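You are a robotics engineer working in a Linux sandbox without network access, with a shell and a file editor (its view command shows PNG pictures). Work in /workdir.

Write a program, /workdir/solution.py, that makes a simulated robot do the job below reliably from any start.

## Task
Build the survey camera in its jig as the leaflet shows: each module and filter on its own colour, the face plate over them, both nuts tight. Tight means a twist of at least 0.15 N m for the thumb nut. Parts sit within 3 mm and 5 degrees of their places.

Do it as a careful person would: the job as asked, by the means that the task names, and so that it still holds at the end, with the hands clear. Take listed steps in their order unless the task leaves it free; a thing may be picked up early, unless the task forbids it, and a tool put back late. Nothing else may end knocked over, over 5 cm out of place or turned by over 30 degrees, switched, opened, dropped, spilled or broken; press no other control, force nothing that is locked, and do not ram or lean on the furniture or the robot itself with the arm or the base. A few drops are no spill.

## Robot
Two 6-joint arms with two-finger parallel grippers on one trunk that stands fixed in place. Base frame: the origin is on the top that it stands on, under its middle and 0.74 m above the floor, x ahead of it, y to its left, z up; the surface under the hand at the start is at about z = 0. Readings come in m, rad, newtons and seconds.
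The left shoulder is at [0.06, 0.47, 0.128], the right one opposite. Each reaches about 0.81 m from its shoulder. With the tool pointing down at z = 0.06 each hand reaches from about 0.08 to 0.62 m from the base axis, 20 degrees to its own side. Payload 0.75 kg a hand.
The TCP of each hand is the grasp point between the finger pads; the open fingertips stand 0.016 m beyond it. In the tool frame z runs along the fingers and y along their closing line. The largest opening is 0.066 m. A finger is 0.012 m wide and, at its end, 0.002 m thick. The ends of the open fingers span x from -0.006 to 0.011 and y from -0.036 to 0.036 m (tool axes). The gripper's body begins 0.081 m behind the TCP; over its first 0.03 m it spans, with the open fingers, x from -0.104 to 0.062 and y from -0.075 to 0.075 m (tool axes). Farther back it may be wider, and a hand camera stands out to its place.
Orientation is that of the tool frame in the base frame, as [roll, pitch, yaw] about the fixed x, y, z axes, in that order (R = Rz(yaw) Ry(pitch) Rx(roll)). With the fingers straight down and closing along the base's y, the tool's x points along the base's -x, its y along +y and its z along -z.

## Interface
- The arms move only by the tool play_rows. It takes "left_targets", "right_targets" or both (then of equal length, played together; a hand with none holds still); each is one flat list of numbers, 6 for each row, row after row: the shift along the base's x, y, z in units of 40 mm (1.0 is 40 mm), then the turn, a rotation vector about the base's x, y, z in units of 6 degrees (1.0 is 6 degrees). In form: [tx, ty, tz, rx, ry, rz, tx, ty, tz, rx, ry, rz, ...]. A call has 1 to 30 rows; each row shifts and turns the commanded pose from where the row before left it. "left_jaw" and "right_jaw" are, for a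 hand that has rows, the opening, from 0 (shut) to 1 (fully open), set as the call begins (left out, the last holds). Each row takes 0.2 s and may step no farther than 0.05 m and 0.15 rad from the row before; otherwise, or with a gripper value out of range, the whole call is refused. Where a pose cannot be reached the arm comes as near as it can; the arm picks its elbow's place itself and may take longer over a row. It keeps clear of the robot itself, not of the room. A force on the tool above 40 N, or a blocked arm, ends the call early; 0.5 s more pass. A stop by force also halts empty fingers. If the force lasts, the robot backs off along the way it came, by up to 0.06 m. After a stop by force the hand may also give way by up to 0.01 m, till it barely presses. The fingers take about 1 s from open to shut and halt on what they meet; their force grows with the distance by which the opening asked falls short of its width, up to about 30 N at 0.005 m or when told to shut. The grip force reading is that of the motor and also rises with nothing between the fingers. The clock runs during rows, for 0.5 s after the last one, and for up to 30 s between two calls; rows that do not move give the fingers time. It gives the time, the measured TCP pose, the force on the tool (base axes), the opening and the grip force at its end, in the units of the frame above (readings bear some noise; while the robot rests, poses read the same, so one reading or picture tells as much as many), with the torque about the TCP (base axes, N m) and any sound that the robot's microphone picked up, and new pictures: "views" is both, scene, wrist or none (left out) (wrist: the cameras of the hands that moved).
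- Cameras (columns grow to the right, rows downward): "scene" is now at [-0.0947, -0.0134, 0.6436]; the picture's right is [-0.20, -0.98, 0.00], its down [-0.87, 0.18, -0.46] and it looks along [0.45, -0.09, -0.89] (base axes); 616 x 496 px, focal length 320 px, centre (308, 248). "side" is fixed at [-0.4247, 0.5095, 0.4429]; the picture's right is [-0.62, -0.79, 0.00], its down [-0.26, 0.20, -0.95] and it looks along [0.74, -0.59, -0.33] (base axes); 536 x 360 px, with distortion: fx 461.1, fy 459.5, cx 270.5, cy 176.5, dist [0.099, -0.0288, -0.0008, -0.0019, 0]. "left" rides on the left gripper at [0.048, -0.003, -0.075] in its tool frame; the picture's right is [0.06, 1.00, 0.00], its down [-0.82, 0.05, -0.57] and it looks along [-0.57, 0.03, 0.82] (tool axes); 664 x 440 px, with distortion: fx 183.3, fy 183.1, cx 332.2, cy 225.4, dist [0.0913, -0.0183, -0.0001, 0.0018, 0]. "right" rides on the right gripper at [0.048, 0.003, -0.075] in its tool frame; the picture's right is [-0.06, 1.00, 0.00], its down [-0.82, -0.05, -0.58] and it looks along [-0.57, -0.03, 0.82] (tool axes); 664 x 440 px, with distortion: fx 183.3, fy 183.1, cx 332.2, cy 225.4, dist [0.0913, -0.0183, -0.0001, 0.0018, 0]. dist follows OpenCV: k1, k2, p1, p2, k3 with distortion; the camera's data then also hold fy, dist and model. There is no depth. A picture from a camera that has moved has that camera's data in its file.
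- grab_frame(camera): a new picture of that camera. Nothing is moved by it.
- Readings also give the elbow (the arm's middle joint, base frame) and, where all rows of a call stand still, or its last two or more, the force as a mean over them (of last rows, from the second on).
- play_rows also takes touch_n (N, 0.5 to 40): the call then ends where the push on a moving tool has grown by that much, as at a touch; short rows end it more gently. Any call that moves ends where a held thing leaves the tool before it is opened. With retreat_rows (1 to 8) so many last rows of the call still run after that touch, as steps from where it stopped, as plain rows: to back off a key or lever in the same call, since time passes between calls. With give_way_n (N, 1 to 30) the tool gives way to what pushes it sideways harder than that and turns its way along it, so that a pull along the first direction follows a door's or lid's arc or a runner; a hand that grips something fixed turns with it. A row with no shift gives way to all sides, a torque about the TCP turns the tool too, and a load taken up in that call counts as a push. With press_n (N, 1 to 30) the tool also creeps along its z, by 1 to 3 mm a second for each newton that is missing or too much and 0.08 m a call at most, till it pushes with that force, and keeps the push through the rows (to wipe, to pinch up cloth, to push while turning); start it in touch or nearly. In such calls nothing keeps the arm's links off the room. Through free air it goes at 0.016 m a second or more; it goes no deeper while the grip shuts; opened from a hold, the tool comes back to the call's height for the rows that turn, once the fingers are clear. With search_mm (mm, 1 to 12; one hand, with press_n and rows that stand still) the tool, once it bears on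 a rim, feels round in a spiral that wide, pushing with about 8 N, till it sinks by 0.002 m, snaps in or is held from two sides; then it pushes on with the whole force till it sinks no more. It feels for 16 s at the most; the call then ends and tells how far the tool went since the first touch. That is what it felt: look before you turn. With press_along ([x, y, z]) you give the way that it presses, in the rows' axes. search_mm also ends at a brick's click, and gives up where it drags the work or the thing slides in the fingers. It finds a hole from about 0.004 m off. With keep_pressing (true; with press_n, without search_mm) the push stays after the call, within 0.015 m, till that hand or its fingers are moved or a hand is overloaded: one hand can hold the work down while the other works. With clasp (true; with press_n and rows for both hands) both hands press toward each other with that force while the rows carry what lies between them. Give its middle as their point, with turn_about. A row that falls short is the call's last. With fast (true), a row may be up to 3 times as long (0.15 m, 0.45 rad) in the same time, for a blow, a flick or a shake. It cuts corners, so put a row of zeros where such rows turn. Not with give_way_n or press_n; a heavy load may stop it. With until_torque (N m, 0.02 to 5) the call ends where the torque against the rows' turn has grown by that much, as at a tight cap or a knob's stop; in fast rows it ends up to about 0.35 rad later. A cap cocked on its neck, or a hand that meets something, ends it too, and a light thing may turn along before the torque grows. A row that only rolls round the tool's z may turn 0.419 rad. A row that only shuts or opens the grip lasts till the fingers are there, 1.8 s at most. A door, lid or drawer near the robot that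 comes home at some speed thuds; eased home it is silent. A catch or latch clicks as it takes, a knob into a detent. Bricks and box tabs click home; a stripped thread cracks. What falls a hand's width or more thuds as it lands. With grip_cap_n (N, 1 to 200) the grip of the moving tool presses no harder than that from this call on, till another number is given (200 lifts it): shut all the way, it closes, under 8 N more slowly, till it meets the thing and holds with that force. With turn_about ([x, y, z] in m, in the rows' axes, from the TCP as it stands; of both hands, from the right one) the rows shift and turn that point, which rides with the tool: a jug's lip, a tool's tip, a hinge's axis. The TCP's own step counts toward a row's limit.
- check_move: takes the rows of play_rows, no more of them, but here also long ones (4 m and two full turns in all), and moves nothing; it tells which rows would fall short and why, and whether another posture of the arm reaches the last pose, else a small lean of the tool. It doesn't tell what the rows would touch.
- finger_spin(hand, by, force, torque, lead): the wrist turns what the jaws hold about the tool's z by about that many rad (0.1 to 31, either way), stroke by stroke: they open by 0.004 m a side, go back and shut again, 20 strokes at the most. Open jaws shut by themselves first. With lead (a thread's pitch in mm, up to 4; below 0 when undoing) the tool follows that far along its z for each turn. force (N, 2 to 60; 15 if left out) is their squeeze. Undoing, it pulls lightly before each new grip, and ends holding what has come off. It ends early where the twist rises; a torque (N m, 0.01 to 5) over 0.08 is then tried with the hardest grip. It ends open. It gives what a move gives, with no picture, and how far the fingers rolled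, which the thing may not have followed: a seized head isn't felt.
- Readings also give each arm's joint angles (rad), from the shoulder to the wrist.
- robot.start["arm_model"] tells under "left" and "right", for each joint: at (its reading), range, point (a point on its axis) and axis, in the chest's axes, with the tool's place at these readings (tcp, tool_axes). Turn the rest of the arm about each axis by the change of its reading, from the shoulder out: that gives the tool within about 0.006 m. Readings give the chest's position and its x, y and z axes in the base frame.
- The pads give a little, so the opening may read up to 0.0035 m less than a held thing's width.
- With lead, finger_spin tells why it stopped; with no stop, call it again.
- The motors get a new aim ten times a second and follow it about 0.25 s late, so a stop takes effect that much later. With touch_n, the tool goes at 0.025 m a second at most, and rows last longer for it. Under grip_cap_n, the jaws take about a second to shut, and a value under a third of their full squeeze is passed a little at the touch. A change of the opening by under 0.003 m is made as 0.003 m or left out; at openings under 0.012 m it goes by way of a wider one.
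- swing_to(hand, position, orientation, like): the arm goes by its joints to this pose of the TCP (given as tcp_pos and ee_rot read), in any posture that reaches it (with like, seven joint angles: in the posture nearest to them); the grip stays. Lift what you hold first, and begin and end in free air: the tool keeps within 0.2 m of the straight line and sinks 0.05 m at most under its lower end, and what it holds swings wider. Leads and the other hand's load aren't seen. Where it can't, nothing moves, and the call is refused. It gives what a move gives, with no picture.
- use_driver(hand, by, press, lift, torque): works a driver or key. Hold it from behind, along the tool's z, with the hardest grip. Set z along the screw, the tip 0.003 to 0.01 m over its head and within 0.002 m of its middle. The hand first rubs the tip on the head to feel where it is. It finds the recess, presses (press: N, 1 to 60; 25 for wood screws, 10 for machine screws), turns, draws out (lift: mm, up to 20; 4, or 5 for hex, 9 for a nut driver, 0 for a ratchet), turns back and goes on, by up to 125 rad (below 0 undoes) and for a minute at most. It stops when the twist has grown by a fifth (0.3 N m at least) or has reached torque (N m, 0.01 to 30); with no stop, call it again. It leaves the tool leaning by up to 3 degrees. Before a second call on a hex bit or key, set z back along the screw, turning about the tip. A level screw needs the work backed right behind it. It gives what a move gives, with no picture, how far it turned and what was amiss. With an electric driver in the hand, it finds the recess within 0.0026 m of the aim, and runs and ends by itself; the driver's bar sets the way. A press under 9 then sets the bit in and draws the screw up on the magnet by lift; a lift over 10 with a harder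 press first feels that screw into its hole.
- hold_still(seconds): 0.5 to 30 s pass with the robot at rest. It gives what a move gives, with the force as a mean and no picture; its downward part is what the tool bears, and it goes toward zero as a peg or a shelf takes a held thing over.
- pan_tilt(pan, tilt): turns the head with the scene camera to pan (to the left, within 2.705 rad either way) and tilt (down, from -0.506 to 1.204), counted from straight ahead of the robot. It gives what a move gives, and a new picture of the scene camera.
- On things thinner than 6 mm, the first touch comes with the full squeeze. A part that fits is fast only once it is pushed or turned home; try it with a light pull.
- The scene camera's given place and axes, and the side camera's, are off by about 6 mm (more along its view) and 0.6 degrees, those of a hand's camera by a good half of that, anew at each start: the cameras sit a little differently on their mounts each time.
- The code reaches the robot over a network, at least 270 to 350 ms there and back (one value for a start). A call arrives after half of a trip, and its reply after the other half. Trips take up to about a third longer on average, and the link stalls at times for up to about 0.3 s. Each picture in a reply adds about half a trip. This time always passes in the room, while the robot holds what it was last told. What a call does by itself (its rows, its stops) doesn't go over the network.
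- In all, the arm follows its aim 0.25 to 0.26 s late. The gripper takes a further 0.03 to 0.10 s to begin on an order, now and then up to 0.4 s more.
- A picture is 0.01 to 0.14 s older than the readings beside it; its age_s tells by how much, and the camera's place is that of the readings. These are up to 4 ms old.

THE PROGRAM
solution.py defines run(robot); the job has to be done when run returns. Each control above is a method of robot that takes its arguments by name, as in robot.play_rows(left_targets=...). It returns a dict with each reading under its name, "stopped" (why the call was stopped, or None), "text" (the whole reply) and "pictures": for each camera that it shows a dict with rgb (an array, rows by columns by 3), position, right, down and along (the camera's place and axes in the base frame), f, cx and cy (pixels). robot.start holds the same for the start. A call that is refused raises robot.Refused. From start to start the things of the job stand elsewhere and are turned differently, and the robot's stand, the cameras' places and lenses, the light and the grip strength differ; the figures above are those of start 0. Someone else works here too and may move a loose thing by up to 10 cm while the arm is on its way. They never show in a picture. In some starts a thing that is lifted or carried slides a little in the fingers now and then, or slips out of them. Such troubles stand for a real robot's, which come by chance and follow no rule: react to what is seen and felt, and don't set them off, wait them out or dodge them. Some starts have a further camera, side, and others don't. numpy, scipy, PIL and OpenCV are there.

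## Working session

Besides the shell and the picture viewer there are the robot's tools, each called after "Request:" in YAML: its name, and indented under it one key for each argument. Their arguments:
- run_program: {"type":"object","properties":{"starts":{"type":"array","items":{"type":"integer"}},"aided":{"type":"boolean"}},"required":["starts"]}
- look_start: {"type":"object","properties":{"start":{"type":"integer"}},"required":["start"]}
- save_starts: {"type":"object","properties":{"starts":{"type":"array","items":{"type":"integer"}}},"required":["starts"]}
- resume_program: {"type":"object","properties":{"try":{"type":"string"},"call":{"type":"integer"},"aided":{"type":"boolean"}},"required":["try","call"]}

Start 0 reads:
time: 0.0
left_tcp_pos: [0.3185, 0.2725, 0.2978]
left_ee_rot: [3.136, -0.005, -3.14]
left_wrist_force: [0.0, -0.8, 0.0]
left_torque: [-0.02, -0.02, 0.03]
left_grip_width: 0.066
left_grip_force: 0.1
left_joint angles: [0.653, -0.084, 0.0, 1.433, 0.0, 1.799, 0.653]
left_elbow: [0.0872, 0.4493, 0.4318]
right_tcp_pos: [0.3526, -0.0382, 0.2212]
right_ee_rot: [-3.129, -0.009, -3.14]
right_wrist_force: [0.6, 0.5, 0.6]
right_torque: [0.01, -0.01, -0.02]
right_grip_width: 0.066
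right_grip_force: 0.0
right_joint angles: [0.976, 0.737, 0.0, 0.456, 0.0, 1.963, 0.974]
right_elbow: [0.1979, -0.2667, 0.31]
chest position: [0.0, 0.0, 0.1281]
chest axes: [[1.0, 0.0004, 0.0], [-0.0004, 1.0, 0.0], [0.0, 0.0, 1.0]]
head pan, tilt: [-0.202, 1.089]
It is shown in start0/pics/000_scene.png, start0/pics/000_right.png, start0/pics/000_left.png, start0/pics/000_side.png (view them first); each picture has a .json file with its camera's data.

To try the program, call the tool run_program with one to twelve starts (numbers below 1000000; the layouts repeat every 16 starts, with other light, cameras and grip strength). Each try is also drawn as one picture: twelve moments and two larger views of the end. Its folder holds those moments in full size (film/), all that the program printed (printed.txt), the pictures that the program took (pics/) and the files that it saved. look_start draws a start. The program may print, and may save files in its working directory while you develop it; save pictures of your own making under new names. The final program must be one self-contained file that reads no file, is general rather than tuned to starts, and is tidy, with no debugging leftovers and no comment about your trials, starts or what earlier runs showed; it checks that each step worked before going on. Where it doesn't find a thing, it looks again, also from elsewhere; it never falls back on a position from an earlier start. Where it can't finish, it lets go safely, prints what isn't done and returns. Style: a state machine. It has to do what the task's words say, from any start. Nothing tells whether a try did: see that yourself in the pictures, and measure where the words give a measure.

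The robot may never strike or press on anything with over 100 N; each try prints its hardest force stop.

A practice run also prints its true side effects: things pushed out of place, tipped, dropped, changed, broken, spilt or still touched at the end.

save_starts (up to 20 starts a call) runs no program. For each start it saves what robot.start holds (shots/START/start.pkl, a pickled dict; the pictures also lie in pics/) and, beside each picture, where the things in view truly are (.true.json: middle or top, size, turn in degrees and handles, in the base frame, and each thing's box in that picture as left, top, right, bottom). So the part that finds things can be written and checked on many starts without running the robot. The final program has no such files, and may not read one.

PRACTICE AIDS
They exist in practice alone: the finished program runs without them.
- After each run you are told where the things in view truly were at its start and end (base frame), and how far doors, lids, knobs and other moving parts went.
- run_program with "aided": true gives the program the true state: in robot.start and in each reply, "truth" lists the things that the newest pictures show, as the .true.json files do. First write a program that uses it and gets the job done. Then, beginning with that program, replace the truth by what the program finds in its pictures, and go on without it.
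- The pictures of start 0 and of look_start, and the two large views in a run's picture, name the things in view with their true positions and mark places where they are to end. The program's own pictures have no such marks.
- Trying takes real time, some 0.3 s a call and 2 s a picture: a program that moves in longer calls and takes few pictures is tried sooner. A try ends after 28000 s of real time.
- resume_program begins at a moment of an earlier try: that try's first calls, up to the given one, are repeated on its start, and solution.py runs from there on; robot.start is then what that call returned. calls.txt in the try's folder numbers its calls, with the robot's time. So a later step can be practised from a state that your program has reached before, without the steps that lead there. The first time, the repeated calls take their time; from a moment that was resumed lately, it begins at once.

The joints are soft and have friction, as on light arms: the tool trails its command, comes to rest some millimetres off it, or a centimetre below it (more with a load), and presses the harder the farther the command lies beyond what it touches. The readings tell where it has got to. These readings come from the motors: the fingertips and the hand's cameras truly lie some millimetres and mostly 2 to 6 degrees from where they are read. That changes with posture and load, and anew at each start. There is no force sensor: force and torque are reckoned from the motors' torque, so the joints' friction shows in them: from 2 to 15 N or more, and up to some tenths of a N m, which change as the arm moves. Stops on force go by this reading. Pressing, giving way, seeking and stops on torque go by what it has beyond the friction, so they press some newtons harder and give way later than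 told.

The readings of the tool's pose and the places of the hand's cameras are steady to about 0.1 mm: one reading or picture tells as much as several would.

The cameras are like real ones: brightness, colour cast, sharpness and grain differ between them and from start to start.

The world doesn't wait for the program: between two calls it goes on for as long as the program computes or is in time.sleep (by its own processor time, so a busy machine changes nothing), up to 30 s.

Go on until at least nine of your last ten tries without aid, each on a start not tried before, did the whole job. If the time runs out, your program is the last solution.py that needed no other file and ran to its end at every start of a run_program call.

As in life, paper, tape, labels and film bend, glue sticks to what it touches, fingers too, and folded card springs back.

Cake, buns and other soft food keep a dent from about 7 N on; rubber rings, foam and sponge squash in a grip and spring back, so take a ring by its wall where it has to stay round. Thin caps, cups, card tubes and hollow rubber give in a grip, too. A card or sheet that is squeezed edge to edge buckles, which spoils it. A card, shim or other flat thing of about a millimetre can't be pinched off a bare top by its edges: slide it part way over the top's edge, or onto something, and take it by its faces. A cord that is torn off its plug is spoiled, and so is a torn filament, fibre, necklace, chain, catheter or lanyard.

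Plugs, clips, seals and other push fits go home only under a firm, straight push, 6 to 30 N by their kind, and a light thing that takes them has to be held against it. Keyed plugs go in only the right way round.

```bash
cd /workdir; ls -laR . | head -50; nproc; free -g; python3 -c "import numpy, scipy, cv2, PIL; print(numpy.__version__, scipy.__version__, cv2.__version__, PIL.__version__)"; cat start0/pics/*.json
```

```text
.:
total 16
drwxr-xr-x  4 agent agent 4096 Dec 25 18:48 .
drwxr-xr-x 22 root  root  4096 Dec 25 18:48 ..
drwxr-xr-x  2 agent agent 4096 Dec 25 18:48 pics
drwxr-xr-x  3 agent agent 4096 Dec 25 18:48 start0

./pics:
total 8
drwxr-xr-x 2 agent agent 4096 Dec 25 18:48 .
drwxr-xr-x 4 agent agent 4096 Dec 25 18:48 ..

./start0:
total 12
drwxr-xr-x 3 agent agent 4096 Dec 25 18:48 .
drwxr-xr-x 4 agent agent 4096 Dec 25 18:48 ..
drwxr-xr-x 2 agent agent 4096 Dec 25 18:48 pics

./start0/pics:
total 1516
drwxr-xr-x 2 agent agent   4096 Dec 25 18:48 .
drwxr-xr-x 3 agent agent   4096 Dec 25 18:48 ..
-rw-r--r-- 1 agent agent    274 Jan  1  1970 000_left.json
-rw-r--r-- 1 agent agent 386877 Jan  1  1970 000_left.png
-rw-r--r-- 1 agent agent    278 Jan  1  1970 000_right.json
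-rw-r--r-- 1 agent agent 410051 Jan  1  1970 000_right.png
-rw-r--r-- 1 agent agent    199 Jan  1  1970 000_scene.json
-rw-r--r-- 1 agent agent 392284 Jan  1  1970 000_scene.png
-rw-r--r-- 1 agent agent    279 Jan  1  1970 000_side.json
-rw-r--r-- 1 agent agent 329466 Jan  1  1970 000_side.png
2
               total        used        free      shared  buff/cache   available
Mem:               3           0           3           0           0           3
Swap:              0           0           0
2.3.5 1.16.1 4.12.0 12.3.0
{"position": [0.271, 0.2696, 0.3717], "right": [-0.0603, 0.9981, 0.0058], "down": [0.8201, 0.0462, 0.5704], "along": [0.569, 0.0392, -0.8213], "f": 183.3, "cx": 332.2, "cy": 225.4, "fy": 183.1, "dist": [0.0913, -0.0183, -0.0001, 0.0018, 0], "model": "radial", "age_s": 0.02}{"position": [0.3065, -0.0339, 0.2956], "right": [0.058, 0.9983, -0.0129], "down": [0.8216, -0.0404, 0.5686], "along": [0.567, -0.0435, -0.8225], "f": 183.3, "cx": 332.2, "cy": 225.4, "fy": 183.1, "dist": [0.0913, -0.0183, -0.0001, 0.0018, 0], "model": "radial", "age_s": 0.035}{"position": [-0.0947, -0.0134, 0.6436], "right": [-0.2005, -0.9797, 0.0], "down": [-0.868, 0.1776, -0.4636], "along": [0.4542, -0.0929, -0.886], "f": 319.8, "cx": 308.0, "cy": 248.0, "age_s": 0.025}{"position": [-0.4247, 0.5095, 0.4429], "right": [-0.6193, -0.7852, 0.0], "down": [-0.2559, 0.2019, -0.9454], "along": [0.7423, -0.5855, -0.3259], "f": 461.1, "cx": 270.5, "cy": 176.5, "fy": 459.5, "dist": [0.099, -0.0288, -0.0008, -0.0019, 0], "model": "radial", "age_s": 0.038}
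```

View /workdir/start0/pics/000_scene.png

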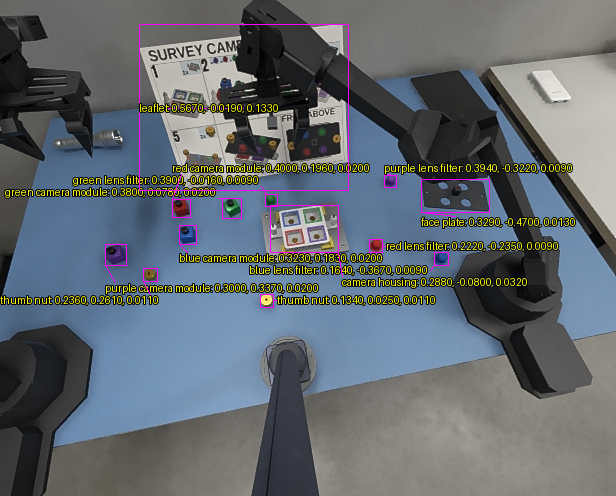

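View /workdir/start0/pics/000_right.png

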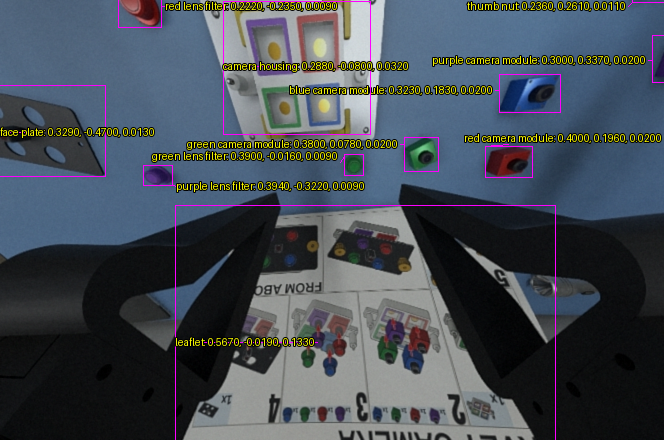

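View /workdir/start0/pics/000_left.png

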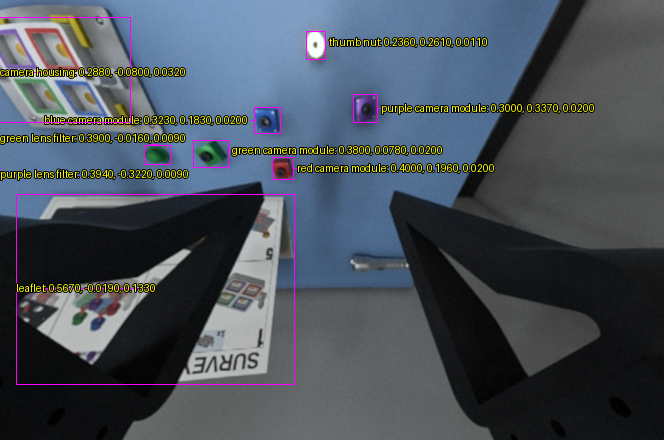

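View /workdir/start0/pics/000_side.png

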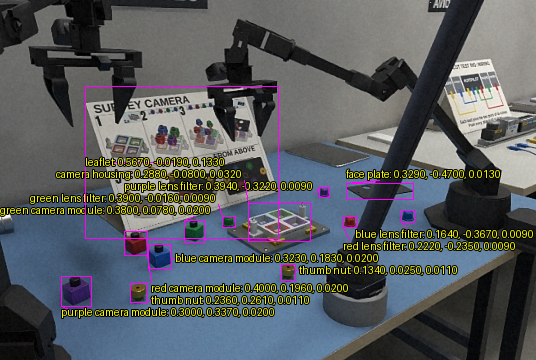

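Request:
save_starts:
  starts: [0,1,2,3,4,5,6,7,8,9,10,11,12,13,14,15]

```text
shots/0: start.pkl, pics/000_scene.true.json, pics/000_right.true.json, pics/000_left.true.json, pics/000_side.true.json
shots/1: start.pkl, pics/000_scene.true.json, pics/000_right.true.json, pics/000_left.true.json, pics/000_side.true.json
shots/2: start.pkl, pics/000_scene.true.json, pics/000_right.true.json, pics/000_left.true.json, pics/000_side.true.json
shots/3: start.pkl, pics/000_scene.true.json, pics/000_right.true.json, pics/000_left.true.json, pics/000_side.true.json
shots/4: start.pkl, pics/000_scene.true.json, pics/000_right.true.json, pics/000_left.true.json, pics/000_side.true.json
shots/5: start.pkl, pics/000_scene.true.json, pics/000_right.true.json, pics/000_left.true.json, pics/000_side.true.json
shots/6: start.pkl, pics/000_scene.true.json, pics/000_right.true.json, pics/000_left.true.json, pics/000_side.true.json
shots/7: start.pkl, pics/000_scene.true.json, pics/000_right.true.json, pics/000_left.true.json, pics/000_side.true.json
shots/8: start.pkl, pics/000_scene.true.json, pics/000_right.true.json, pics/000_left.true.json, pics/000_side.true.json
shots/9: start.pkl, pics/000_scene.true.json, pics/000_right.true.json, pics/000_left.true.json, pics/000_side.true.json
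shots/10: start.pkl, pics/000_scene.true.json, pics/000_right.true.json, pics/000_left.true.json, pics/000_side.true.json
shots/11: start.pkl, pics/000_scene.true.json, pics/000_right.true.json, pics/000_left.true.json, pics/000_side.true.json
shots/12: start.pkl, pics/000_scene.true.json, pics/000_right.true.json, pics/000_left.true.json, pics/000_side.true.json
shots/13: start.pkl, pics/000_scene.true.json, pics/000_right.true.json, pics/000_left.true.json, pics/000_side.true.json
shots/14: start.pkl, pics/000_scene.true.json, pics/000_right.true.json, pics/000_left.true.json, pics/000_side.true.json
shots/15: start.pkl, pics/000_scene.true.json, pics/000_right.true.json, pics/000_left.true.json, pics/000_side.true.json
```

```bash
cd /workdir; ls -la shots/0 shots/0/pics; cat shots/0/pics/000_scene.true.json; python3 -c "
import pickle
d=pickle.load(open('shots/0/start.pkl','rb'))
for k,v in d.items():
    if k=='pictures':
        for c,p in v.items():
            print(c,{a:(b.shape if a=='rgb' else b) for a,b in p.items()})
    else: print(k,v)
"
```

```text
shots/0:
total 3192
drwxr-xr-x  3 agent agent    4096 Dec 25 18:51 .
drwxr-xr-x 18 agent agent    4096 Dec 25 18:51 ..
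drwxr-xr-x  2 agent agent    4096 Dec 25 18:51 pics
-rw-r--r--  1 agent agent 3253871 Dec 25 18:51 start.pkl

shots/0/pics:
total 1516
drwxr-xr-x 2 agent agent   4096 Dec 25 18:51 .
drwxr-xr-x 3 agent agent   4096 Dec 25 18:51 ..
-rw-r--r-- 1 agent agent    274 Jan  1  1970 000_left.json
-rw-r--r-- 1 agent agent 387824 Jan  1  1970 000_left.png
-rw-r--r-- 1 agent agent   2156 Jan  1  1970 000_left.true.json
-rw-r--r-- 1 agent agent    278 Jan  1  1970 000_right.json
-rw-r--r-- 1 agent agent 407556 Jan  1  1970 000_right.png
-rw-r--r-- 1 agent agent   2210 Jan  1  1970 000_right.true.json
-rw-r--r-- 1 agent agent    199 Jan  1  1970 000_scene.json
-rw-r--r-- 1 agent agent 385971 Jan  1  1970 000_scene.png
-rw-r--r-- 1 agent agent   2276 Jan  1  1970 000_scene.true.json
-rw-r--r-- 1 agent agent    279 Jan  1  1970 000_side.json
-rw-r--r-- 1 agent agent 323306 Jan  1  1970 000_side.png
-rw-r--r-- 1 agent agent   2273 Jan  1  1970 000_side.true.json
{"time_s": 0.0, "things": [{"name": "blue camera module", "centre": [0.323, 0.183, 0.02], "size": [0.03, 0.03, 0.039], "yaw": -180.0, "tilt": 0, "foot_top_z": [0.0, 0.039], "box": [179, 225, 196, 244]}, {"name": "blue lens filter", "centre": [0.164, -0.367, 0.009], "size": [0.029, 0.029, 0.018], "yaw": 87.0, "tilt": 0, "foot_top_z": [0.0, 0.019], "box": [434, 252, 448, 265]}, {"name": "green camera module", "centre": [0.38, 0.078, 0.02], "size": [0.03, 0.03, 0.039], "yaw": 115.0, "tilt": 0, "foot_top_z": [0.0, 0.039], "box": [222, 198, 241, 218]}, {"name": "green lens filter", "centre": [0.39, -0.016, 0.009], "size": [0.029, 0.029, 0.018], "yaw": 14.0, "tilt": 0, "foot_top_z": [0.0, 0.019], "box": [265, 194, 277, 206]}, {"name": "red camera module", "centre": [0.4, 0.196, 0.02], "size": [0.03, 0.03, 0.039], "yaw": -83.0, "tilt":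 0, "foot_top_z": [0.0, 0.039], "box": [172, 199, 190, 217]}, {"name": "red lens filter", "centre": [0.222, -0.235, 0.009], "size": [0.029, 0.029, 0.018], "yaw": -7.0, "tilt": 0, "foot_top_z": [0.0, 0.019], "box": [369, 239, 382, 252]}, {"name": "purple camera module", "centre": [0.3, 0.337, 0.02], "size": [0.03, 0.03, 0.039], "yaw": 11.0, "tilt": 0, "foot_top_z": [0.0, 0.039], "box": [105, 244, 126, 265]}, {"name": "purple lens filter", "centre": [0.394, -0.322, 0.009], "size": [0.029, 0.029, 0.018], "yaw": 44.0, "tilt": 0, "foot_top_z": [0.0, 0.019], "box": [384, 175, 396, 187]}, {"name": "face plate", "centre": [0.329, -0.47, 0.013], "size": [0.156, 0.092, 0.025], "yaw": 75.0, "tilt": 0, "foot_top_z": [0.0, 0.025], "box": [421, 179, 489, 212]}, {"name": "thumb nut", "centre": [0.134, 0.025, 0.011], "size": [0.024, 0.024, 0.022], "yaw": -76.0, "tilt": 0, "foot_top_z": [0.0, 0.022], "box": [260, 294, 273, 307]}, {"name": "thumb nut", "centre": [0.236, 0.261, 0.011], "size": [0.024, 0.024, 0.022], "yaw": -54.0, "tilt": 0, "foot_top_z": [0.0, 0.022], "box": [143, 268, 157, 281]}, {"name": "camera housing", "centre": [0.288, -0.08, 0.032], "size": [0.154, 0.1, 0.047], "yaw": -90.0, "tilt": 0, "foot_top_z": [0.008, 0.055], "box": [270, 205, 338, 252]}, {"name": "leaflet", "centre": [0.567, -0.019, 0.133], "size": [0.42, 0.193, 0.265], "yaw": -88.0, "tilt": 0, "foot_top_z": [0.0, 0.265], "box": [139, 24, 348, 190]}]}stopped None
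text time: 0.0
left_tcp_pos: [0.3185, 0.2725, 0.2978]
left_ee_rot: [3.136, -0.005, -3.14]
left_wrist_force: [0.0, -0.8, 0.0]
left_torque: [-0.02, -0.02, 0.03]
left_grip_width: 0.066
left_grip_force: 0.1
left_joint angles: [0.653, -0.084, 0.0, 1.433, 0.0, 1.799, 0.653]
left_elbow: [0.0872, 0.4493, 0.4318]
right_tcp_pos: [0.3526, -0.0382, 0.2212]
right_ee_rot: [-3.129, -0.009, -3.14]
right_wrist_force: [0.6, 0.5, 0.6]
right_torque: [0.01, -0.01, -0.02]
right_grip_width: 0.066
right_grip_force: 0.0
right_joint angles: [0.976, 0.737, 0.0, 0.456, 0.0, 1.963, 0.974]
right_elbow: [0.1979, -0.2667, 0.31]
chest position: [0.0, 0.0, 0.1281]
chest axes: [[1.0, 0.0004, 0.0], [-0.0004, 1.0, 0.0], [0.0, 0.0, 1.0]]
head pan, tilt: [-0.202, 1.089]
time 0.0
left_tcp_pos [0.3185, 0.2725, 0.2978]
left_ee_rot [3.136, -0.005, -3.14]
left_wrist_force [0.0, -0.8, 0.0]
left_torque [-0.02, -0.02, 0.03]
left_grip_width 0.066
left_grip_force 0.1
left_joint angles [0.653, -0.084, 0.0, 1.433, 0.0, 1.799, 0.653]
left_elbow [0.0872, 0.4493, 0.4318]
right_tcp_pos [0.3526, -0.0382, 0.2212]
right_ee_rot [-3.129, -0.009, -3.14]
right_wrist_force [0.6, 0.5, 0.6]
right_torque [0.01, -0.01, -0.02]
right_grip_width 0.066
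right_grip_force 0.0
right_joint angles [0.976, 0.737, 0.0, 0.456, 0.0, 1.963, 0.974]
right_elbow [0.1979, -0.2667, 0.31]
chest position [0.0, 0.0, 0.1281]
chest axes [[1.0, 0.0004, 0.0], [-0.0004, 1.0, 0.0], [0.0, 0.0, 1.0]]
head pan, tilt [-0.202, 1.089]
scene {'position': array([-0.0947, -0.0134,  0.6436]), 'right': array([-0.2005, -0.9797,  0.    ]), 'down': array([-0.868 ,  0.1776, -0.4636]), 'along': array([ 0.4542, -0.0929, -0.886 ]), 'f': 319.8, 'cx': 308.0, 'cy': 248.0, 'age_s': 0.025, 'rgb': (496, 616, 3)}
right {'position': array([ 0.3065, -0.0339,  0.2956]), 'right': array([ 0.058 ,  0.9983, -0.0129]), 'down': array([ 0.8216, -0.0404,  0.5686]), 'along': array([ 0.567 , -0.0435, -0.8225]), 'f': 183.3, 'cx': 332.2, 'cy': 225.4, 'fy': 183.1, 'dist': array([ 0.0913, -0.0183, -0.0001,  0.0018,  0.    ]), 'model': 'radial', 'age_s': 0.035, 'rgb': (440, 664, 3)}
left {'position': array([0.271 , 0.2696, 0.3717]), 'right': array([-0.0603,  0.9981,  0.0058]), 'down': array([0.8201, 0.0462, 0.5704]), 'along': array([ 0.569 ,  0.0392, -0.8213]), 'f': 183.3, 'cx': 332.2, 'cy': 225.4, 'fy': 183.1, 'dist': array([ 0.0913, -0.0183, -0.0001,  0.0018,  0.    ]), 'model': 'radial', 'age_s': 0.02, 'rgb': (440, 664, 3)}
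side {'position': array([-0.4247,  0.5095,  0.4429]), 'right': array([-0.6193, -0.7852,  0.    ]), 'down': array([-0.2559,  0.2019, -0.9454]), 'along': array([ 0.7423, -0.5855, -0.3259]), 'f': 461.1, 'cx': 270.5, 'cy': 176.5, 'fy': 459.5, 'dist': array([ 0.099 , -0.0288, -0.0008, -0.0019,  0.    ]), 'model': 'radial', 'age_s': 0.038, 'rgb': (360, 536, 3)}
arm_model {'left': {'at': [0.65328, -0.0829, 0.0, 1.43309, -0.00087, 1.80013, 0.6531], 'range': [[-3.05433, 3.05433], [-1.81514, 1.22173], [0.0, 0.0], [0.03491, 3.10669], [-3.05433, 3.05433], [-1.8326, 2.19911], [-3.05433, 3.05433]], 'point': [[0.06, 0.47, -0.048], [0.06, 0.47, 0.0], [0.06, 0.47, 0.0], [0.0874, 0.449, 0.3039], [0.2424, 0.3304, 0.3477], [0.3198, 0.2711, 0.3696], [0.3192, 0.2717, 0.2649]], 'axis': [[0.0, 0.0, -1.0], [0.6078, 0.7941, 0.0], [0.0, 0.0, 0.0], [0.6078, 0.7941, 0.0], [-0.7748, 0.5931, -0.2189], [0.6077, 0.7942, 0.0008], [0.0064, -0.0059, 1.0]], 'slides': [False, False, False, False, False, False, False], 'tcp': [0.3186, 0.2723, 0.1699], 'tool_axes': [[-1.0, -0.0008, 0.0056], [-0.0008, 1.0, 0.0059], [-0.0056, 0.0059, -1.0]]}, 'right': {'at': [0.97529, 0.7367, 0.0, 0.45623, 0.00087, 1.96332, 0.97302], 'range': [[-3.05433, 3.05433], [-1.81514, 1.22173], [0.0, 0.0], [0.03491, 3.10669], [-3.05433, 3.05433], [-1.8326, 2.19911], [-3.05433, 3.05433]], 'point': [[0.06, -0.47, -0.048], [0.06, -0.47, 0.0], [0.06, -0.47, 0.0], [0.1978, -0.2666, 0.1822], [0.3021, -0.1127, 0.256], [0.3542, -0.0358, 0.2929], [0.3533, -0.037, 0.1882]], 'axis': [[0.0, 0.0, 1.0], [-0.8279, 0.5609, 0.0], [0.0, 0.0, 0.0], [-0.8279, 0.5609, 0.0], [0.5213, 0.7695, 0.3689], [-0.8281, 0.5606, 0.0008], [-0.0089, -0.0117, -0.9999]], 'slides': [False, False, False, False, False, False, False], 'tcp': [0.3525, -0.0381, 0.0932], 'tool_axes':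 [[-1.0, -0.0017, 0.0081], [-0.0018, 0.9999, -0.0117], [-0.0081, -0.0117, -0.9999]]}}
```

```bash
cd /workdir; mkdir -p view; python3 -c "
import pickle, json, numpy as np, cv2
for s in range(16):
    d=pickle.load(open(f'shots/{s}/start.pkl','rb'))
    t=json.load(open(f'shots/{s}/pics/000_scene.true.json'))
    print('START',s,d['left_tcp_pos'],d['right_tcp_pos'],d['head pan, tilt'],d['chest position'],d['arm_model']['left']['point'][1], d['pictures']['scene']['position'])
    for th in t['things']: print('   ',th['name'],th['centre'],th['size'],th['yaw'],th['foot_top_z'])
" | head -300
```

```text
START 0 [0.3185, 0.2725, 0.2978] [0.3526, -0.0382, 0.2212] [-0.202, 1.089] [0.0, 0.0, 0.1281] [0.06, 0.47, 0.0] [-0.0947 -0.0134  0.6436]
    blue camera module [0.323, 0.183, 0.02] [0.03, 0.03, 0.039] -180.0 [0.0, 0.039]
    blue lens filter [0.164, -0.367, 0.009] [0.029, 0.029, 0.018] 87.0 [0.0, 0.019]
    green camera module [0.38, 0.078, 0.02] [0.03, 0.03, 0.039] 115.0 [0.0, 0.039]
    green lens filter [0.39, -0.016, 0.009] [0.029, 0.029, 0.018] 14.0 [0.0, 0.019]
    red camera module [0.4, 0.196, 0.02] [0.03, 0.03, 0.039] -83.0 [0.0, 0.039]
    red lens filter [0.222, -0.235, 0.009] [0.029, 0.029, 0.018] -7.0 [0.0, 0.019]
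    purple camera module [0.3, 0.337, 0.02] [0.03, 0.03, 0.039] 11.0 [0.0, 0.039]
    purple lens filter [0.394, -0.322, 0.009] [0.029, 0.029, 0.018] 44.0 [0.0, 0.019]
    face plate [0.329, -0.47, 0.013] [0.156, 0.092, 0.025] 75.0 [0.0, 0.025]
    thumb nut [0.134, 0.025, 0.011] [0.024, 0.024, 0.022] -76.0 [0.0, 0.022]
    thumb nut [0.236, 0.261, 0.011] [0.024, 0.024, 0.022] -54.0 [0.0, 0.022]
    camera housing [0.288, -0.08, 0.032] [0.154, 0.1, 0.047] -90.0 [0.008, 0.055]
    leaflet [0.567, -0.019, 0.133] [0.42, 0.193, 0.265] -88.0 [0.0, 0.265]
START 1 [0.3196, 0.3857, 0.2774] [0.3959, -0.4699, 0.2042] [0.08, 1.002] [0.0, 0.0001, 0.1281] [0.06, 0.47, 0.0] [-0.0875  0.0058  0.6498]
    blue camera module [0.282, 0.289, 0.02] [0.03, 0.03, 0.039] -112.0 [0.0, 0.039]
    blue lens filter [0.182, -0.06, 0.009] [0.029, 0.029, 0.018] -144.0 [0.0, 0.019]
    green camera module [0.436, 0.458, 0.02] [0.03, 0.03, 0.039] 170.0 [0.0, 0.039]
    green lens filter [0.342, -0.006, 0.009] [0.029, 0.029, 0.018] 97.0 [0.0, 0.019]
    red camera module [0.286, 0.539, 0.02] [0.03, 0.03, 0.039] 32.0 [0.0, 0.039]
    red lens filter [0.387, 0.077, 0.009] [0.029, 0.029, 0.018] 31.0 [0.0, 0.019]
    purple camera module [0.443, 0.302, 0.02] [0.03, 0.03, 0.039] -71.0 [0.0, 0.039]
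    purple lens filter [0.28, -0.009, 0.009] [0.029, 0.029, 0.018] -164.0 [0.0, 0.019]
    face plate [0.186, -0.289, 0.013] [0.156, 0.092, 0.025] -124.0 [0.0, 0.025]
    thumb nut [0.33, 0.357, 0.011] [0.024, 0.024, 0.022] -5.0 [0.0, 0.022]
    thumb nut [0.075, 0.11, 0.011] [0.024, 0.024, 0.022] 58.0 [0.0, 0.022]
    tablet computer [0.663, -0.4, 0.004] [0.175, 0.248, 0.008] -86.0 [0.0, 0.008]
    camera housing [0.288, 0.12, 0.032] [0.154, 0.1, 0.047] -90.0 [0.008, 0.055]
    power bank [0.663, -0.72, 0.008] [0.068, 0.14, 0.016] -94.0 [0.0, 0.016]
START 2 [0.3331, 0.1212, 0.2224] [0.3209, -0.1495, 0.2234] [-0.087, 0.934] [-0.0001, 0.0003, 0.1279] [0.06, 0.47, 0.0] [-0.0832 -0.0068  0.6548]
    blue camera module [0.389, -0.177, 0.02] [0.03, 0.03, 0.039] -180.0 [0.0, 0.039]
    blue lens filter [0.087, -0.054, 0.009] [0.029, 0.029, 0.018] -117.0 [0.0, 0.019]
    green camera module [0.443, -0.027, 0.02] [0.03, 0.03, 0.039] 53.0 [0.0, 0.039]
    green lens filter [0.375, -0.082, 0.009] [0.029, 0.029, 0.018] 19.0 [0.0, 0.019]
    red camera module [0.146, 0.199, 0.02] [0.03, 0.03, 0.039] 179.0 [0.0, 0.039]
    red lens filter [0.296, 0.109, 0.009] [0.029, 0.029, 0.018] 138.0 [0.0, 0.019]
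    purple camera module [0.102, 0.296, 0.02] [0.03, 0.03, 0.039] 86.0 [0.0, 0.039]
    purple lens filter [0.286, -0.323, 0.009] [0.029, 0.029, 0.018] -177.0 [0.0, 0.019]
    face plate [0.36, -0.431, 0.013] [0.156, 0.092, 0.025] 175.0 [0.0, 0.025]
    thumb nut [0.454, 0.182, 0.011] [0.024, 0.024, 0.022] 117.0 [0.0, 0.022]
    thumb nut [0.391, 0.194, 0.011] [0.024, 0.024, 0.022] 36.0 [0.0, 0.022]
    camera housing [0.288, -0.08, 0.032] [0.154, 0.1, 0.047] -90.0 [0.008, 0.055]
    leaflet [0.653, -0.136, 0.133] [0.42, 0.193, 0.265] -90.0 [0.0, 0.265]
START 3 [0.2993, 0.2928, 0.3445] [0.3481, -0.0665, 0.2214] [-0.094, 1.103] [0.0001, -0.0, 0.128] [0.06, 0.47, 0.0] [-0.0948 -0.0062  0.6427]
    blue camera module [0.321, 0.125, 0.02] [0.03, 0.03, 0.039] 97.0 [0.0, 0.039]
    blue lens filter [0.177, -0.217, 0.009] [0.029, 0.029, 0.018] -143.0 [0.0, 0.019]
    green camera module [0.148, 0.2, 0.02] [0.03, 0.03, 0.039] 159.0 [0.0, 0.039]
    green lens filter [0.292, -0.401, 0.009] [0.029, 0.029, 0.018] 71.0 [0.0, 0.019]
    red camera module [0.177, 0.303, 0.02] [0.03, 0.03, 0.039] -96.0 [0.0, 0.039]
    red lens filter [0.056, -0.242, 0.009] [0.029, 0.029, 0.018] -126.0 [0.0, 0.019]
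    purple camera module [0.441, 0.027, 0.02] [0.03, 0.03, 0.039] -62.0 [0.0, 0.039]
    purple lens filter [0.15, 0.052, 0.009] [0.029, 0.029, 0.018] -58.0 [0.0, 0.019]
    face plate [0.417, -0.094, 0.013] [0.156, 0.092, 0.025] -96.0 [0.0, 0.025]
    thumb nut [0.389, 0.296, 0.011] [0.024, 0.024, 0.022] 85.0 [0.0, 0.022]
    thumb nut [0.121, 0.106, 0.011] [0.024, 0.024, 0.022] 131.0 [0.0, 0.022]
    camera housing [0.288, -0.08, 0.032] [0.154, 0.1, 0.047] -90.0 [0.008, 0.055]
    leaflet [0.66, -0.125, 0.133] [0.42, 0.193, 0.265] -95.0 [0.0, 0.265]
START 4 [0.3644, 0.458, 0.2948] [0.2902, 0.0035, 0.2204] [0.005, 1.052] [0.0, -0.0, 0.128] [0.06, 0.47, 0.0] [-9.070e-02  4.000e-04  6.461e-01]
    blue camera module [0.136, 0.086, 0.02] [0.03, 0.03, 0.039] -6.0 [0.0, 0.039]
    blue lens filter [0.402, -0.002, 0.009] [0.029, 0.029, 0.018] 34.0 [0.0, 0.019]
    green camera module [0.237, 0.265, 0.02] [0.03, 0.03, 0.039] -104.0 [0.0, 0.039]
    green lens filter [0.458, -0.156, 0.009] [0.029, 0.029, 0.018] 167.0 [0.0, 0.019]
    red camera module [0.321, 0.255, 0.02] [0.03, 0.03, 0.039] 106.0 [0.0, 0.039]
    red lens filter [0.441, 0.071, 0.009] [0.029, 0.029, 0.018] -166.0 [0.0, 0.019]
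    purple camera module [0.233, 0.421, 0.02] [0.03, 0.03, 0.039] -101.0 [0.0, 0.039]
    purple lens filter [0.311, -0.143, 0.009] [0.029, 0.029, 0.018] 89.0 [0.0, 0.019]
    face plate [0.253, -0.362, 0.013] [0.156, 0.092, 0.025] 11.0 [0.0, 0.025]
    thumb nut [0.284, 0.202, 0.011] [0.024, 0.024, 0.022] 61.0 [0.0, 0.022]
    thumb nut [0.158, 0.188, 0.011] [0.024, 0.024, 0.022] 167.0 [0.0, 0.022]
    camera housing [0.288, 0.02, 0.032] [0.154, 0.1, 0.047] -90.0 [0.008, 0.055]
    leaflet [0.626, -0.002, 0.133] [0.42, 0.193, 0.265] -84.0 [0.0, 0.265]
    torch [0.663, 0.54, 0.022] [0.167, 0.044, 0.044] -94.0 [0.0, 0.044]
START 5 [0.3576, 0.4509, 0.2507] [0.3956, -0.4699, 0.2049] [-0.059, 0.922] [-0.0002, 0.0, 0.1282] [0.06, 0.47, 0.0] [-0.0823 -0.0045  0.6557]
    blue camera module [0.363, 0.36, 0.02] [0.03, 0.03, 0.039] 113.0 [0.0, 0.039]
    blue lens filter [0.413, 0.098, 0.009] [0.029, 0.029, 0.018] 66.0 [0.0, 0.019]
    green camera module [0.16, 0.114, 0.02] [0.03, 0.03, 0.039] 74.0 [0.0, 0.039]
    green lens filter [0.406, -0.001, 0.009] [0.029, 0.029, 0.018] -77.0 [0.0, 0.019]
    red camera module [0.482, 0.187, 0.02] [0.03, 0.03, 0.039] 77.0 [0.0, 0.039]
    red lens filter [0.483, -0.063, 0.009] [0.029, 0.029, 0.018] 88.0 [0.0, 0.019]
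    purple camera module [0.233, 0.367, 0.02] [0.03, 0.03, 0.039] 84.0 [0.0, 0.039]
    purple lens filter [0.241, -0.143, 0.009] [0.029, 0.029, 0.018] 166.0 [0.0, 0.019]
    face plate [0.198, -0.272, 0.013] [0.156, 0.092, 0.025] 162.0 [0.0, 0.025]
    thumb nut [0.386, 0.204, 0.011] [0.024, 0.024, 0.022] -79.0 [0.0, 0.022]
    thumb nut [0.274, 0.229, 0.011] [0.024, 0.024, 0.022] 57.0 [0.0, 0.022]
    tablet computer [0.663, -0.5, 0.004] [0.175, 0.248, 0.008] -86.0 [0.0, 0.008]
    torch [0.663, 0.54, 0.022] [0.167, 0.044, 0.044] -94.0 [0.0, 0.044]
START 6 [0.2679, 0.3219, 0.345] [0.2893, -0.0195, 0.221] [-0.038, 0.948] [-0.0, 0.0, 0.1279] [0.06, 0.47, 0.0] [-0.0837 -0.003   0.6537]
    blue camera module [0.486, 0.225, 0.02] [0.03, 0.03, 0.039] 162.0 [0.0, 0.039]
    blue lens filter [0.368, -0.097, 0.009] [0.029, 0.029, 0.018] -158.0 [0.0, 0.019]
    green camera module [0.355, 0.137, 0.02] [0.03, 0.03, 0.039] 52.0 [0.0, 0.039]
    green lens filter [0.305, -0.22, 0.009] [0.029, 0.029, 0.018] -17.0 [0.0, 0.019]
    red camera module [0.38, 0.303, 0.02] [0.03, 0.03, 0.039] -179.0 [0.0, 0.039]
    red lens filter [0.417, 0.053, 0.009] [0.029, 0.029, 0.018] -30.0 [0.0, 0.019]
    purple camera module [0.145, 0.163, 0.02] [0.03, 0.03, 0.039] -171.0 [0.0, 0.039]
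    purple lens filter [0.255, -0.121, 0.009] [0.029, 0.029, 0.018] -148.0 [0.0, 0.019]
    face plate [0.175, -0.318, 0.013] [0.156, 0.092, 0.025] -37.0 [0.0, 0.025]
    thumb nut [0.278, 0.199, 0.011] [0.024, 0.024, 0.022] 100.0 [0.0, 0.022]
    thumb nut [0.193, 0.371, 0.011] [0.024, 0.024, 0.022] 164.0 [0.0, 0.022]
    camera housing [0.288, 0.02, 0.032] [0.154, 0.1, 0.047] -90.0 [0.008, 0.055]
    leaflet [0.637, -0.119, 0.133] [0.42, 0.193, 0.265] -99.0 [0.0, 0.265]
START 7 [0.3447, 0.4861, 0.3287] [0.2902, 0.0044, 0.2205] [0.089, 1.169] [-0.0, 0.0002, 0.1282] [0.06, 0.47, 0.0] [-0.0998  0.0054  0.6385]
    blue camera module [0.382, 0.364, 0.02] [0.03, 0.03, 0.039] 126.0 [0.0, 0.039]
    blue lens filter [0.286, -0.304, 0.009] [0.029, 0.029, 0.018] 17.0 [0.0, 0.019]
    green camera module [0.38, 0.058, 0.02] [0.03, 0.03, 0.039] 2.0 [0.0, 0.039]
    green lens filter [0.263, -0.102, 0.009] [0.029, 0.029, 0.018] 28.0 [0.0, 0.019]
    red camera module [0.418, 0.199, 0.02] [0.03, 0.03, 0.039] -20.0 [0.0, 0.039]
    red lens filter [0.352, 0.16, 0.009] [0.029, 0.029, 0.018] 158.0 [0.0, 0.019]
    purple camera module [0.276, 0.168, 0.02] [0.03, 0.03, 0.039] -119.0 [0.0, 0.039]
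    purple lens filter [0.322, -0.204, 0.009] [0.029, 0.029, 0.018] 146.0 [0.0, 0.019]
    face plate [0.045, -0.153, 0.013] [0.156, 0.092, 0.025] -152.0 [0.0, 0.025]
    thumb nut [0.196, 0.296, 0.011] [0.024, 0.024, 0.022] 160.0 [0.0, 0.022]
    thumb nut [0.095, 0.248, 0.011] [0.024, 0.024, 0.022] -97.0 [0.0, 0.022]
    camera housing [0.238, 0.02, 0.032] [0.154, 0.1, 0.047] -90.0 [0.008, 0.055]
    leaflet [0.573, -0.04, 0.133] [0.42, 0.193, 0.265] -84.0 [0.0, 0.265]
    torch [0.613, 0.54, 0.022] [0.167, 0.044, 0.044] -94.0 [0.0, 0.044]
START 8 [0.323, 0.3666, 0.314] [0.2902, -0.0054, 0.2213] [-0.155, 1.007] [-0.0002, 0.0, 0.1281] [0.06, 0.47, 0.0] [-0.0885 -0.0113  0.6494]
    blue camera module [0.296, 0.213, 0.02] [0.03, 0.03, 0.039] -125.0 [0.0, 0.039]
    blue lens filter [0.357, -0.131, 0.009] [0.029, 0.029, 0.018] 92.0 [0.0, 0.019]
    green camera module [0.309, 0.298, 0.02] [0.03, 0.03, 0.039] -106.0 [0.0, 0.039]
    green lens filter [0.397, 0.025, 0.009] [0.029, 0.029, 0.018] 44.0 [0.0, 0.019]
    red camera module [0.185, 0.047, 0.02] [0.03, 0.03, 0.039] 90.0 [0.0, 0.039]
    red lens filter [0.47, -0.024, 0.009] [0.029, 0.029, 0.018] 0.0 [0.0, 0.019]
    purple camera module [0.083, 0.255, 0.02] [0.03, 0.03, 0.039] 140.0 [0.0, 0.039]
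    purple lens filter [0.149, -0.222, 0.009] [0.029, 0.029, 0.018] 126.0 [0.0, 0.019]
    face plate [0.346, -0.387, 0.013] [0.156, 0.092, 0.025] -24.0 [0.0, 0.025]
    thumb nut [0.285, 0.142, 0.011] [0.024, 0.024, 0.022] -81.0 [0.0, 0.022]
    thumb nut [0.208, 0.226, 0.011] [0.024, 0.024, 0.022] -16.0 [0.0, 0.022]
    camera housing [0.288, 0.02, 0.032] [0.154, 0.1, 0.047] -90.0 [0.008, 0.055]
    leaflet [0.613, -0.061, 0.133] [0.42, 0.193, 0.265] -95.0 [0.0, 0.265]
START 9 [0.342, 0.3312, 0.3114] [0.3482, -0.0639, 0.2215] [-0.223, 1.098] [0.0001, -0.0001, 0.1279] [0.06, 0.47, 0.0] [-0.0957 -0.0146  0.643 ]
    blue camera module [0.4, 0.108, 0.02] [0.03, 0.03, 0.039] 99.0 [0.0, 0.039]
    blue lens filter [0.164, 0.084, 0.009] [0.029, 0.029, 0.018] 86.0 [0.0, 0.019]
    green camera module [0.334, 0.272, 0.02] [0.03, 0.03, 0.039] -77.0 [0.0, 0.039]
    green lens filter [0.264, -0.184, 0.009] [0.029, 0.029, 0.018] 44.0 [0.0, 0.019]
    red camera module [0.319, 0.181, 0.02] [0.03, 0.03, 0.039] -162.0 [0.0, 0.039]
    red lens filter [0.213, -0.101, 0.009] [0.029, 0.029, 0.018] -151.0 [0.0, 0.019]
    purple camera module [0.415, 0.302, 0.02] [0.03, 0.03, 0.039] 29.0 [0.0, 0.039]
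    purple lens filter [0.273, -0.106, 0.009] [0.029, 0.029, 0.018] 5.0 [0.0, 0.019]
    face plate [0.276, -0.393, 0.013] [0.156, 0.092, 0.025] 170.0 [0.0, 0.025]
    thumb nut [0.196, 0.167, 0.011] [0.024, 0.024, 0.022] -120.0 [0.0, 0.022]
    thumb nut [0.396, 0.179, 0.011] [0.024, 0.024, 0.022] 171.0 [0.0, 0.022]
    camera housing [0.288, 0.02, 0.032] [0.154, 0.1, 0.047] -90.0 [0.008, 0.055]
    leaflet [0.635, -0.096, 0.133] [0.42, 0.193, 0.265] -103.0 [0.0, 0.265]
START 10 [0.4087, 0.3817, 0.272] [0.3959, -0.4701, 0.2043] [0.056, 1.185] [0.0002, -0.0, 0.128] [0.06, 0.47, 0.0] [-0.101   0.0033  0.6376]
    blue camera module [0.3, 0.259, 0.02] [0.03, 0.03, 0.039] -95.0 [0.0, 0.039]
    blue lens filter [0.186, 0.109, 0.009] [0.029, 0.029, 0.018] -63.0 [0.0, 0.019]
    green camera module [0.45, 0.226, 0.02] [0.03, 0.03, 0.039] -87.0 [0.0, 0.039]
    green lens filter [0.321, -0.048, 0.009] [0.029, 0.029, 0.018] -144.0 [0.0, 0.019]
    red camera module [0.435, 0.122, 0.02] [0.03, 0.03, 0.039] -4.0 [0.0, 0.039]
    red lens filter [0.1, -0.052, 0.009] [0.029, 0.029, 0.018] 82.0 [0.0, 0.019]
    purple camera module [0.424, 0.454, 0.02] [0.03, 0.03, 0.039] -165.0 [0.0, 0.039]
    purple lens filter [0.074, -0.182, 0.009] [0.029, 0.029, 0.018] -10.0 [0.0, 0.019]
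    face plate [0.392, -0.272, 0.013] [0.156, 0.092, 0.025] -116.0 [0.0, 0.025]
    thumb nut [0.026, 0.314, 0.011] [0.024, 0.024, 0.022] 121.0 [0.0, 0.022]
    thumb nut [0.236, 0.265, 0.011] [0.024, 0.024, 0.022] -95.0 [0.0, 0.022]
    tablet computer [0.663, -0.45, 0.004] [0.175, 0.248, 0.008] -86.0 [0.0, 0.008]
    torch [0.663, 0.59, 0.022] [0.167, 0.044, 0.044] -94.0 [0.0, 0.044]
    camera housing [0.288, 0.07, 0.032] [0.154, 0.1, 0.047] -90.0 [0.008, 0.055]
    power bank [0.663, -0.77, 0.008] [0.068, 0.14, 0.016] -94.0 [0.0, 0.016]
START 11 [0.3333, 0.3697, 0.2607] [0.3957, -0.4701, 0.2046] [0.168, 1.091] [-0.0001, -0.0002, 0.1281] [0.06, 0.47, 0.0] [-0.0929  0.0114  0.6403]
    blue camera module [0.225, 0.234, 0.02] [0.03, 0.03, 0.039] 21.0 [0.0, 0.039]
    blue lens filter [0.329, 0.022, 0.009] [0.029, 0.029, 0.018] -63.0 [0.0, 0.019]
    green camera module [0.352, 0.365, 0.02] [0.03, 0.03, 0.039] -71.0 [0.0, 0.039]
    green lens filter [0.106, -0.139, 0.009] [0.029, 0.029, 0.018] 101.0 [0.0, 0.019]
    red camera module [0.317, 0.135, 0.02] [0.03, 0.03, 0.039] -67.0 [0.0, 0.039]
    red lens filter [0.125, 0.009, 0.009] [0.029, 0.029, 0.018] -58.0 [0.0, 0.019]
    purple camera module [0.173, 0.23, 0.02] [0.03, 0.03, 0.039] 93.0 [0.0, 0.039]
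    purple lens filter [0.375, -0.146, 0.009] [0.029, 0.029, 0.018] -82.0 [0.0, 0.019]
    face plate [0.226, -0.197, 0.013] [0.156, 0.092, 0.025] 91.0 [0.0, 0.025]
    thumb nut [0.354, 0.264, 0.011] [0.024, 0.024, 0.022] 97.0 [0.0, 0.022]
    thumb nut [0.044, 0.256, 0.011] [0.024, 0.024, 0.022] -12.0 [0.0, 0.022]
    tablet computer [0.613, -0.5, 0.004] [0.175, 0.248, 0.008] -86.0 [0.0, 0.008]
    torch [0.613, 0.54, 0.022] [0.167, 0.044, 0.044] -94.0 [0.0, 0.044]
    leaflet [0.555, 0.067, 0.133] [0.42, 0.193, 0.265] -75.0 [0.0, 0.265]
    camera housing [0.238, 0.02, 0.032] [0.154, 0.1, 0.047] -90.0 [0.008, 0.055]
START 12 [0.278, 0.3134, 0.3238] [0.3959, -0.4697, 0.2045] [0.012, 1.126] [0.0, -0.0002, 0.1281] [0.06, 0.47, 0.0] [-0.0962  0.0008  0.6413]
    blue camera module [0.126, 0.145, 0.02] [0.03, 0.03, 0.039] 153.0 [0.0, 0.039]
    blue lens filter [0.375, -0.151, 0.009] [0.029, 0.029, 0.018] -45.0 [0.0, 0.019]
    green camera module [0.196, 0.208, 0.02] [0.03, 0.03, 0.039] 45.0 [0.0, 0.039]
    green lens filter [0.214, -0.19, 0.009] [0.029, 0.029, 0.018] -114.0 [0.0, 0.019]
    red camera module [0.272, 0.34, 0.02] [0.03, 0.03, 0.039] 47.0 [0.0, 0.039]
    red lens filter [0.301, 0.168, 0.009] [0.029, 0.029, 0.018] 36.0 [0.0, 0.019]
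    purple camera module [0.026, 0.214, 0.02] [0.03, 0.03, 0.039] -50.0 [0.0, 0.039]
    purple lens filter [0.316, -0.109, 0.009] [0.029, 0.029, 0.018] 9.0 [0.0, 0.019]
    face plate [0.315, -0.357, 0.013] [0.156, 0.092, 0.025] -120.0 [0.0, 0.025]
    thumb nut [0.348, 0.446, 0.011] [0.024, 0.024, 0.022] 167.0 [0.0, 0.022]
    thumb nut [0.408, 0.368, 0.011] [0.024, 0.024, 0.022] 86.0 [0.0, 0.022]
    tablet computer [0.663, -0.5, 0.004] [0.175, 0.248, 0.008] -86.0 [0.0, 0.008]
    camera housing [0.288, 0.02, 0.032] [0.154, 0.1, 0.047] -90.0 [0.008, 0.055]
    leaflet [0.596, 0.099, 0.133] [0.42, 0.193, 0.265] -73.0 [0.0, 0.265]
START 13 [0.3946, 0.3956, 0.2633] [0.2894, -0.019, 0.2215] [-0.058, 1.098] [0.0, -0.0001, 0.128] [0.06, 0.47, 0.0] [-0.0941 -0.0038  0.6431]
    blue camera module [0.293, 0.197, 0.02] [0.03, 0.03, 0.039] 65.0 [0.0, 0.039]
    blue lens filter [0.169, 0.035, 0.009] [0.029, 0.029, 0.018] -119.0 [0.0, 0.019]
    green camera module [0.389, 0.065, 0.02] [0.03, 0.03, 0.039] -144.0 [0.0, 0.039]
    green lens filter [0.261, -0.222, 0.009] [0.029, 0.029, 0.018] -10.0 [0.0, 0.019]
    red camera module [0.288, 0.311, 0.02] [0.03, 0.03, 0.039] 29.0 [0.0, 0.039]
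    red lens filter [0.267, -0.136, 0.009] [0.029, 0.029, 0.018] -144.0 [0.0, 0.019]
    purple camera module [0.149, 0.299, 0.02] [0.03, 0.03, 0.039] 50.0 [0.0, 0.039]
    purple lens filter [0.197, -0.09, 0.009] [0.029, 0.029, 0.018] -132.0 [0.0, 0.019]
    face plate [0.377, -0.376, 0.013] [0.156, 0.092, 0.025] 48.0 [0.0, 0.025]
    thumb nut [0.181, 0.103, 0.011] [0.024, 0.024, 0.022] 70.0 [0.0, 0.022]
    thumb nut [0.139, 0.15, 0.011] [0.024, 0.024, 0.022] 149.0 [0.0, 0.022]
    camera housing [0.288, 0.02, 0.032] [0.154, 0.1, 0.047] -90.0 [0.008, 0.055]
    leaflet [0.577, 0.069, 0.133] [0.42, 0.193, 0.265] -94.0 [0.0, 0.265]
    torch [0.663, 0.54, 0.022] [0.167, 0.044, 0.044] -94.0 [0.0, 0.044]
START 14 [0.3139, 0.4491, 0.3341] [0.3959, -0.4699, 0.2048] [0.11, 1.009] [-0.0001, -0.0001, 0.1281] [0.06, 0.47, 0.0] [-0.0881  0.008   0.6492]
    blue camera module [0.35, 0.368, 0.02] [0.03, 0.03, 0.039] -69.0 [0.0, 0.039]
    blue lens filter [0.37, -0.329, 0.009] [0.029, 0.029, 0.018] -42.0 [0.0, 0.019]
    green camera module [0.395, -0.036, 0.02] [0.03, 0.03, 0.039] 77.0 [0.0, 0.039]
    green lens filter [0.345, -0.186, 0.009] [0.029, 0.029, 0.018] 19.0 [0.0, 0.019]
    red camera module [0.3, 0.251, 0.02] [0.03, 0.03, 0.039] -172.0 [0.0, 0.039]
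    red lens filter [0.375, 0.169, 0.009] [0.029, 0.029, 0.018] -94.0 [0.0, 0.019]
    purple camera module [0.302, 0.191, 0.02] [0.03, 0.03, 0.039] -115.0 [0.0, 0.039]
    purple lens filter [0.183, -0.039, 0.009] [0.029, 0.029, 0.018] -124.0 [0.0, 0.019]
    face plate [0.185, -0.242, 0.013] [0.156, 0.092, 0.025] 114.0 [0.0, 0.025]
    thumb nut [0.109, 0.178, 0.011] [0.024, 0.024, 0.022] 35.0 [0.0, 0.022]
    thumb nut [0.209, 0.415, 0.011] [0.024, 0.024, 0.022] 27.0 [0.0, 0.022]
    tablet computer [0.663, -0.45, 0.004] [0.175, 0.248, 0.008] -86.0 [0.0, 0.008]
    power bank [0.663, -0.77, 0.008] [0.068, 0.14, 0.016] -94.0 [0.0, 0.016]
START 15 [0.2874, 0.2075, 0.2827] [0.3467, -0.073, 0.2211] [-0.061, 1.07] [-0.0001, -0.0, 0.128] [0.06, 0.47, 0.0] [-0.0922 -0.0042  0.6449]
    blue camera module [0.47, 0.179, 0.02] [0.03, 0.03, 0.039] 166.0 [0.0, 0.039]
    blue lens filter [0.082, -0.147, 0.009] [0.029, 0.029, 0.018] 8.0 [0.0, 0.019]
    green camera module [0.417, 0.013, 0.02] [0.03, 0.03, 0.039] -176.0 [0.0, 0.039]
    green lens filter [0.398, 0.101, 0.009] [0.029, 0.029, 0.018] -167.0 [0.0, 0.019]
    red camera module [0.443, 0.378, 0.02] [0.03, 0.03, 0.039] 86.0 [0.0, 0.039]
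    red lens filter [0.297, 0.197, 0.009] [0.029, 0.029, 0.018] -175.0 [0.0, 0.019]
    purple camera module [0.307, 0.288, 0.02] [0.03, 0.03, 0.039] -161.0 [0.0, 0.039]
    purple lens filter [0.205, -0.011, 0.009] [0.029, 0.029, 0.018] 86.0 [0.0, 0.019]
    face plate [0.296, -0.344, 0.013] [0.156, 0.092, 0.025] 176.0 [0.0, 0.025]
    thumb nut [0.24, 0.3, 0.011] [0.024, 0.024, 0.022] -39.0 [0.0, 0.022]
    thumb nut [0.113, 0.065, 0.011] [0.024, 0.024, 0.022] -5.0 [0.0, 0.022]
    camera housing [0.288, 0.02, 0.032] [0.154, 0.1, 0.047] -90.0 [0.008, 0.055]
    leaflet [0.634, 0.097, 0.133] [0.42, 0.193, 0.265] -99.0 [0.0, 0.265]
```

```bash
cd /workdir; mkdir -p view; python3 -c "
import pickle, json, numpy as np, cv2
ims=[]
for s in range(16):
    d=pickle.load(open(f'shots/{s}/start.pkl','rb'))
    im=d['pictures']['scene']['rgb'][:,:,::-1].copy()
    print(im.shape)
    cv2.putText(im,str(s),(10,30),0,1,(0,255,255),2)
    ims.append(cv2.resize(im,(616,496)))
for k in range(4):
    a=ims[4*k:4*k+4]
    cv2.imwrite(f'view/m{k}.png',np.vstack([np.hstack(a[:2]),np.hstack(a[2:])]))
"
```

```text
(496, 616, 3)
(496, 616, 3)
(496, 616, 3)
(496, 616, 3)
(496, 616, 3)
(496, 616, 3)
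(496, 616, 3)
(496, 616, 3)
(496, 616, 3)
(496, 616, 3)
(496, 616, 3)
(496, 616, 3)
(496, 616, 3)
(496, 616, 3)
(496, 616, 3)
(496, 616, 3)
```

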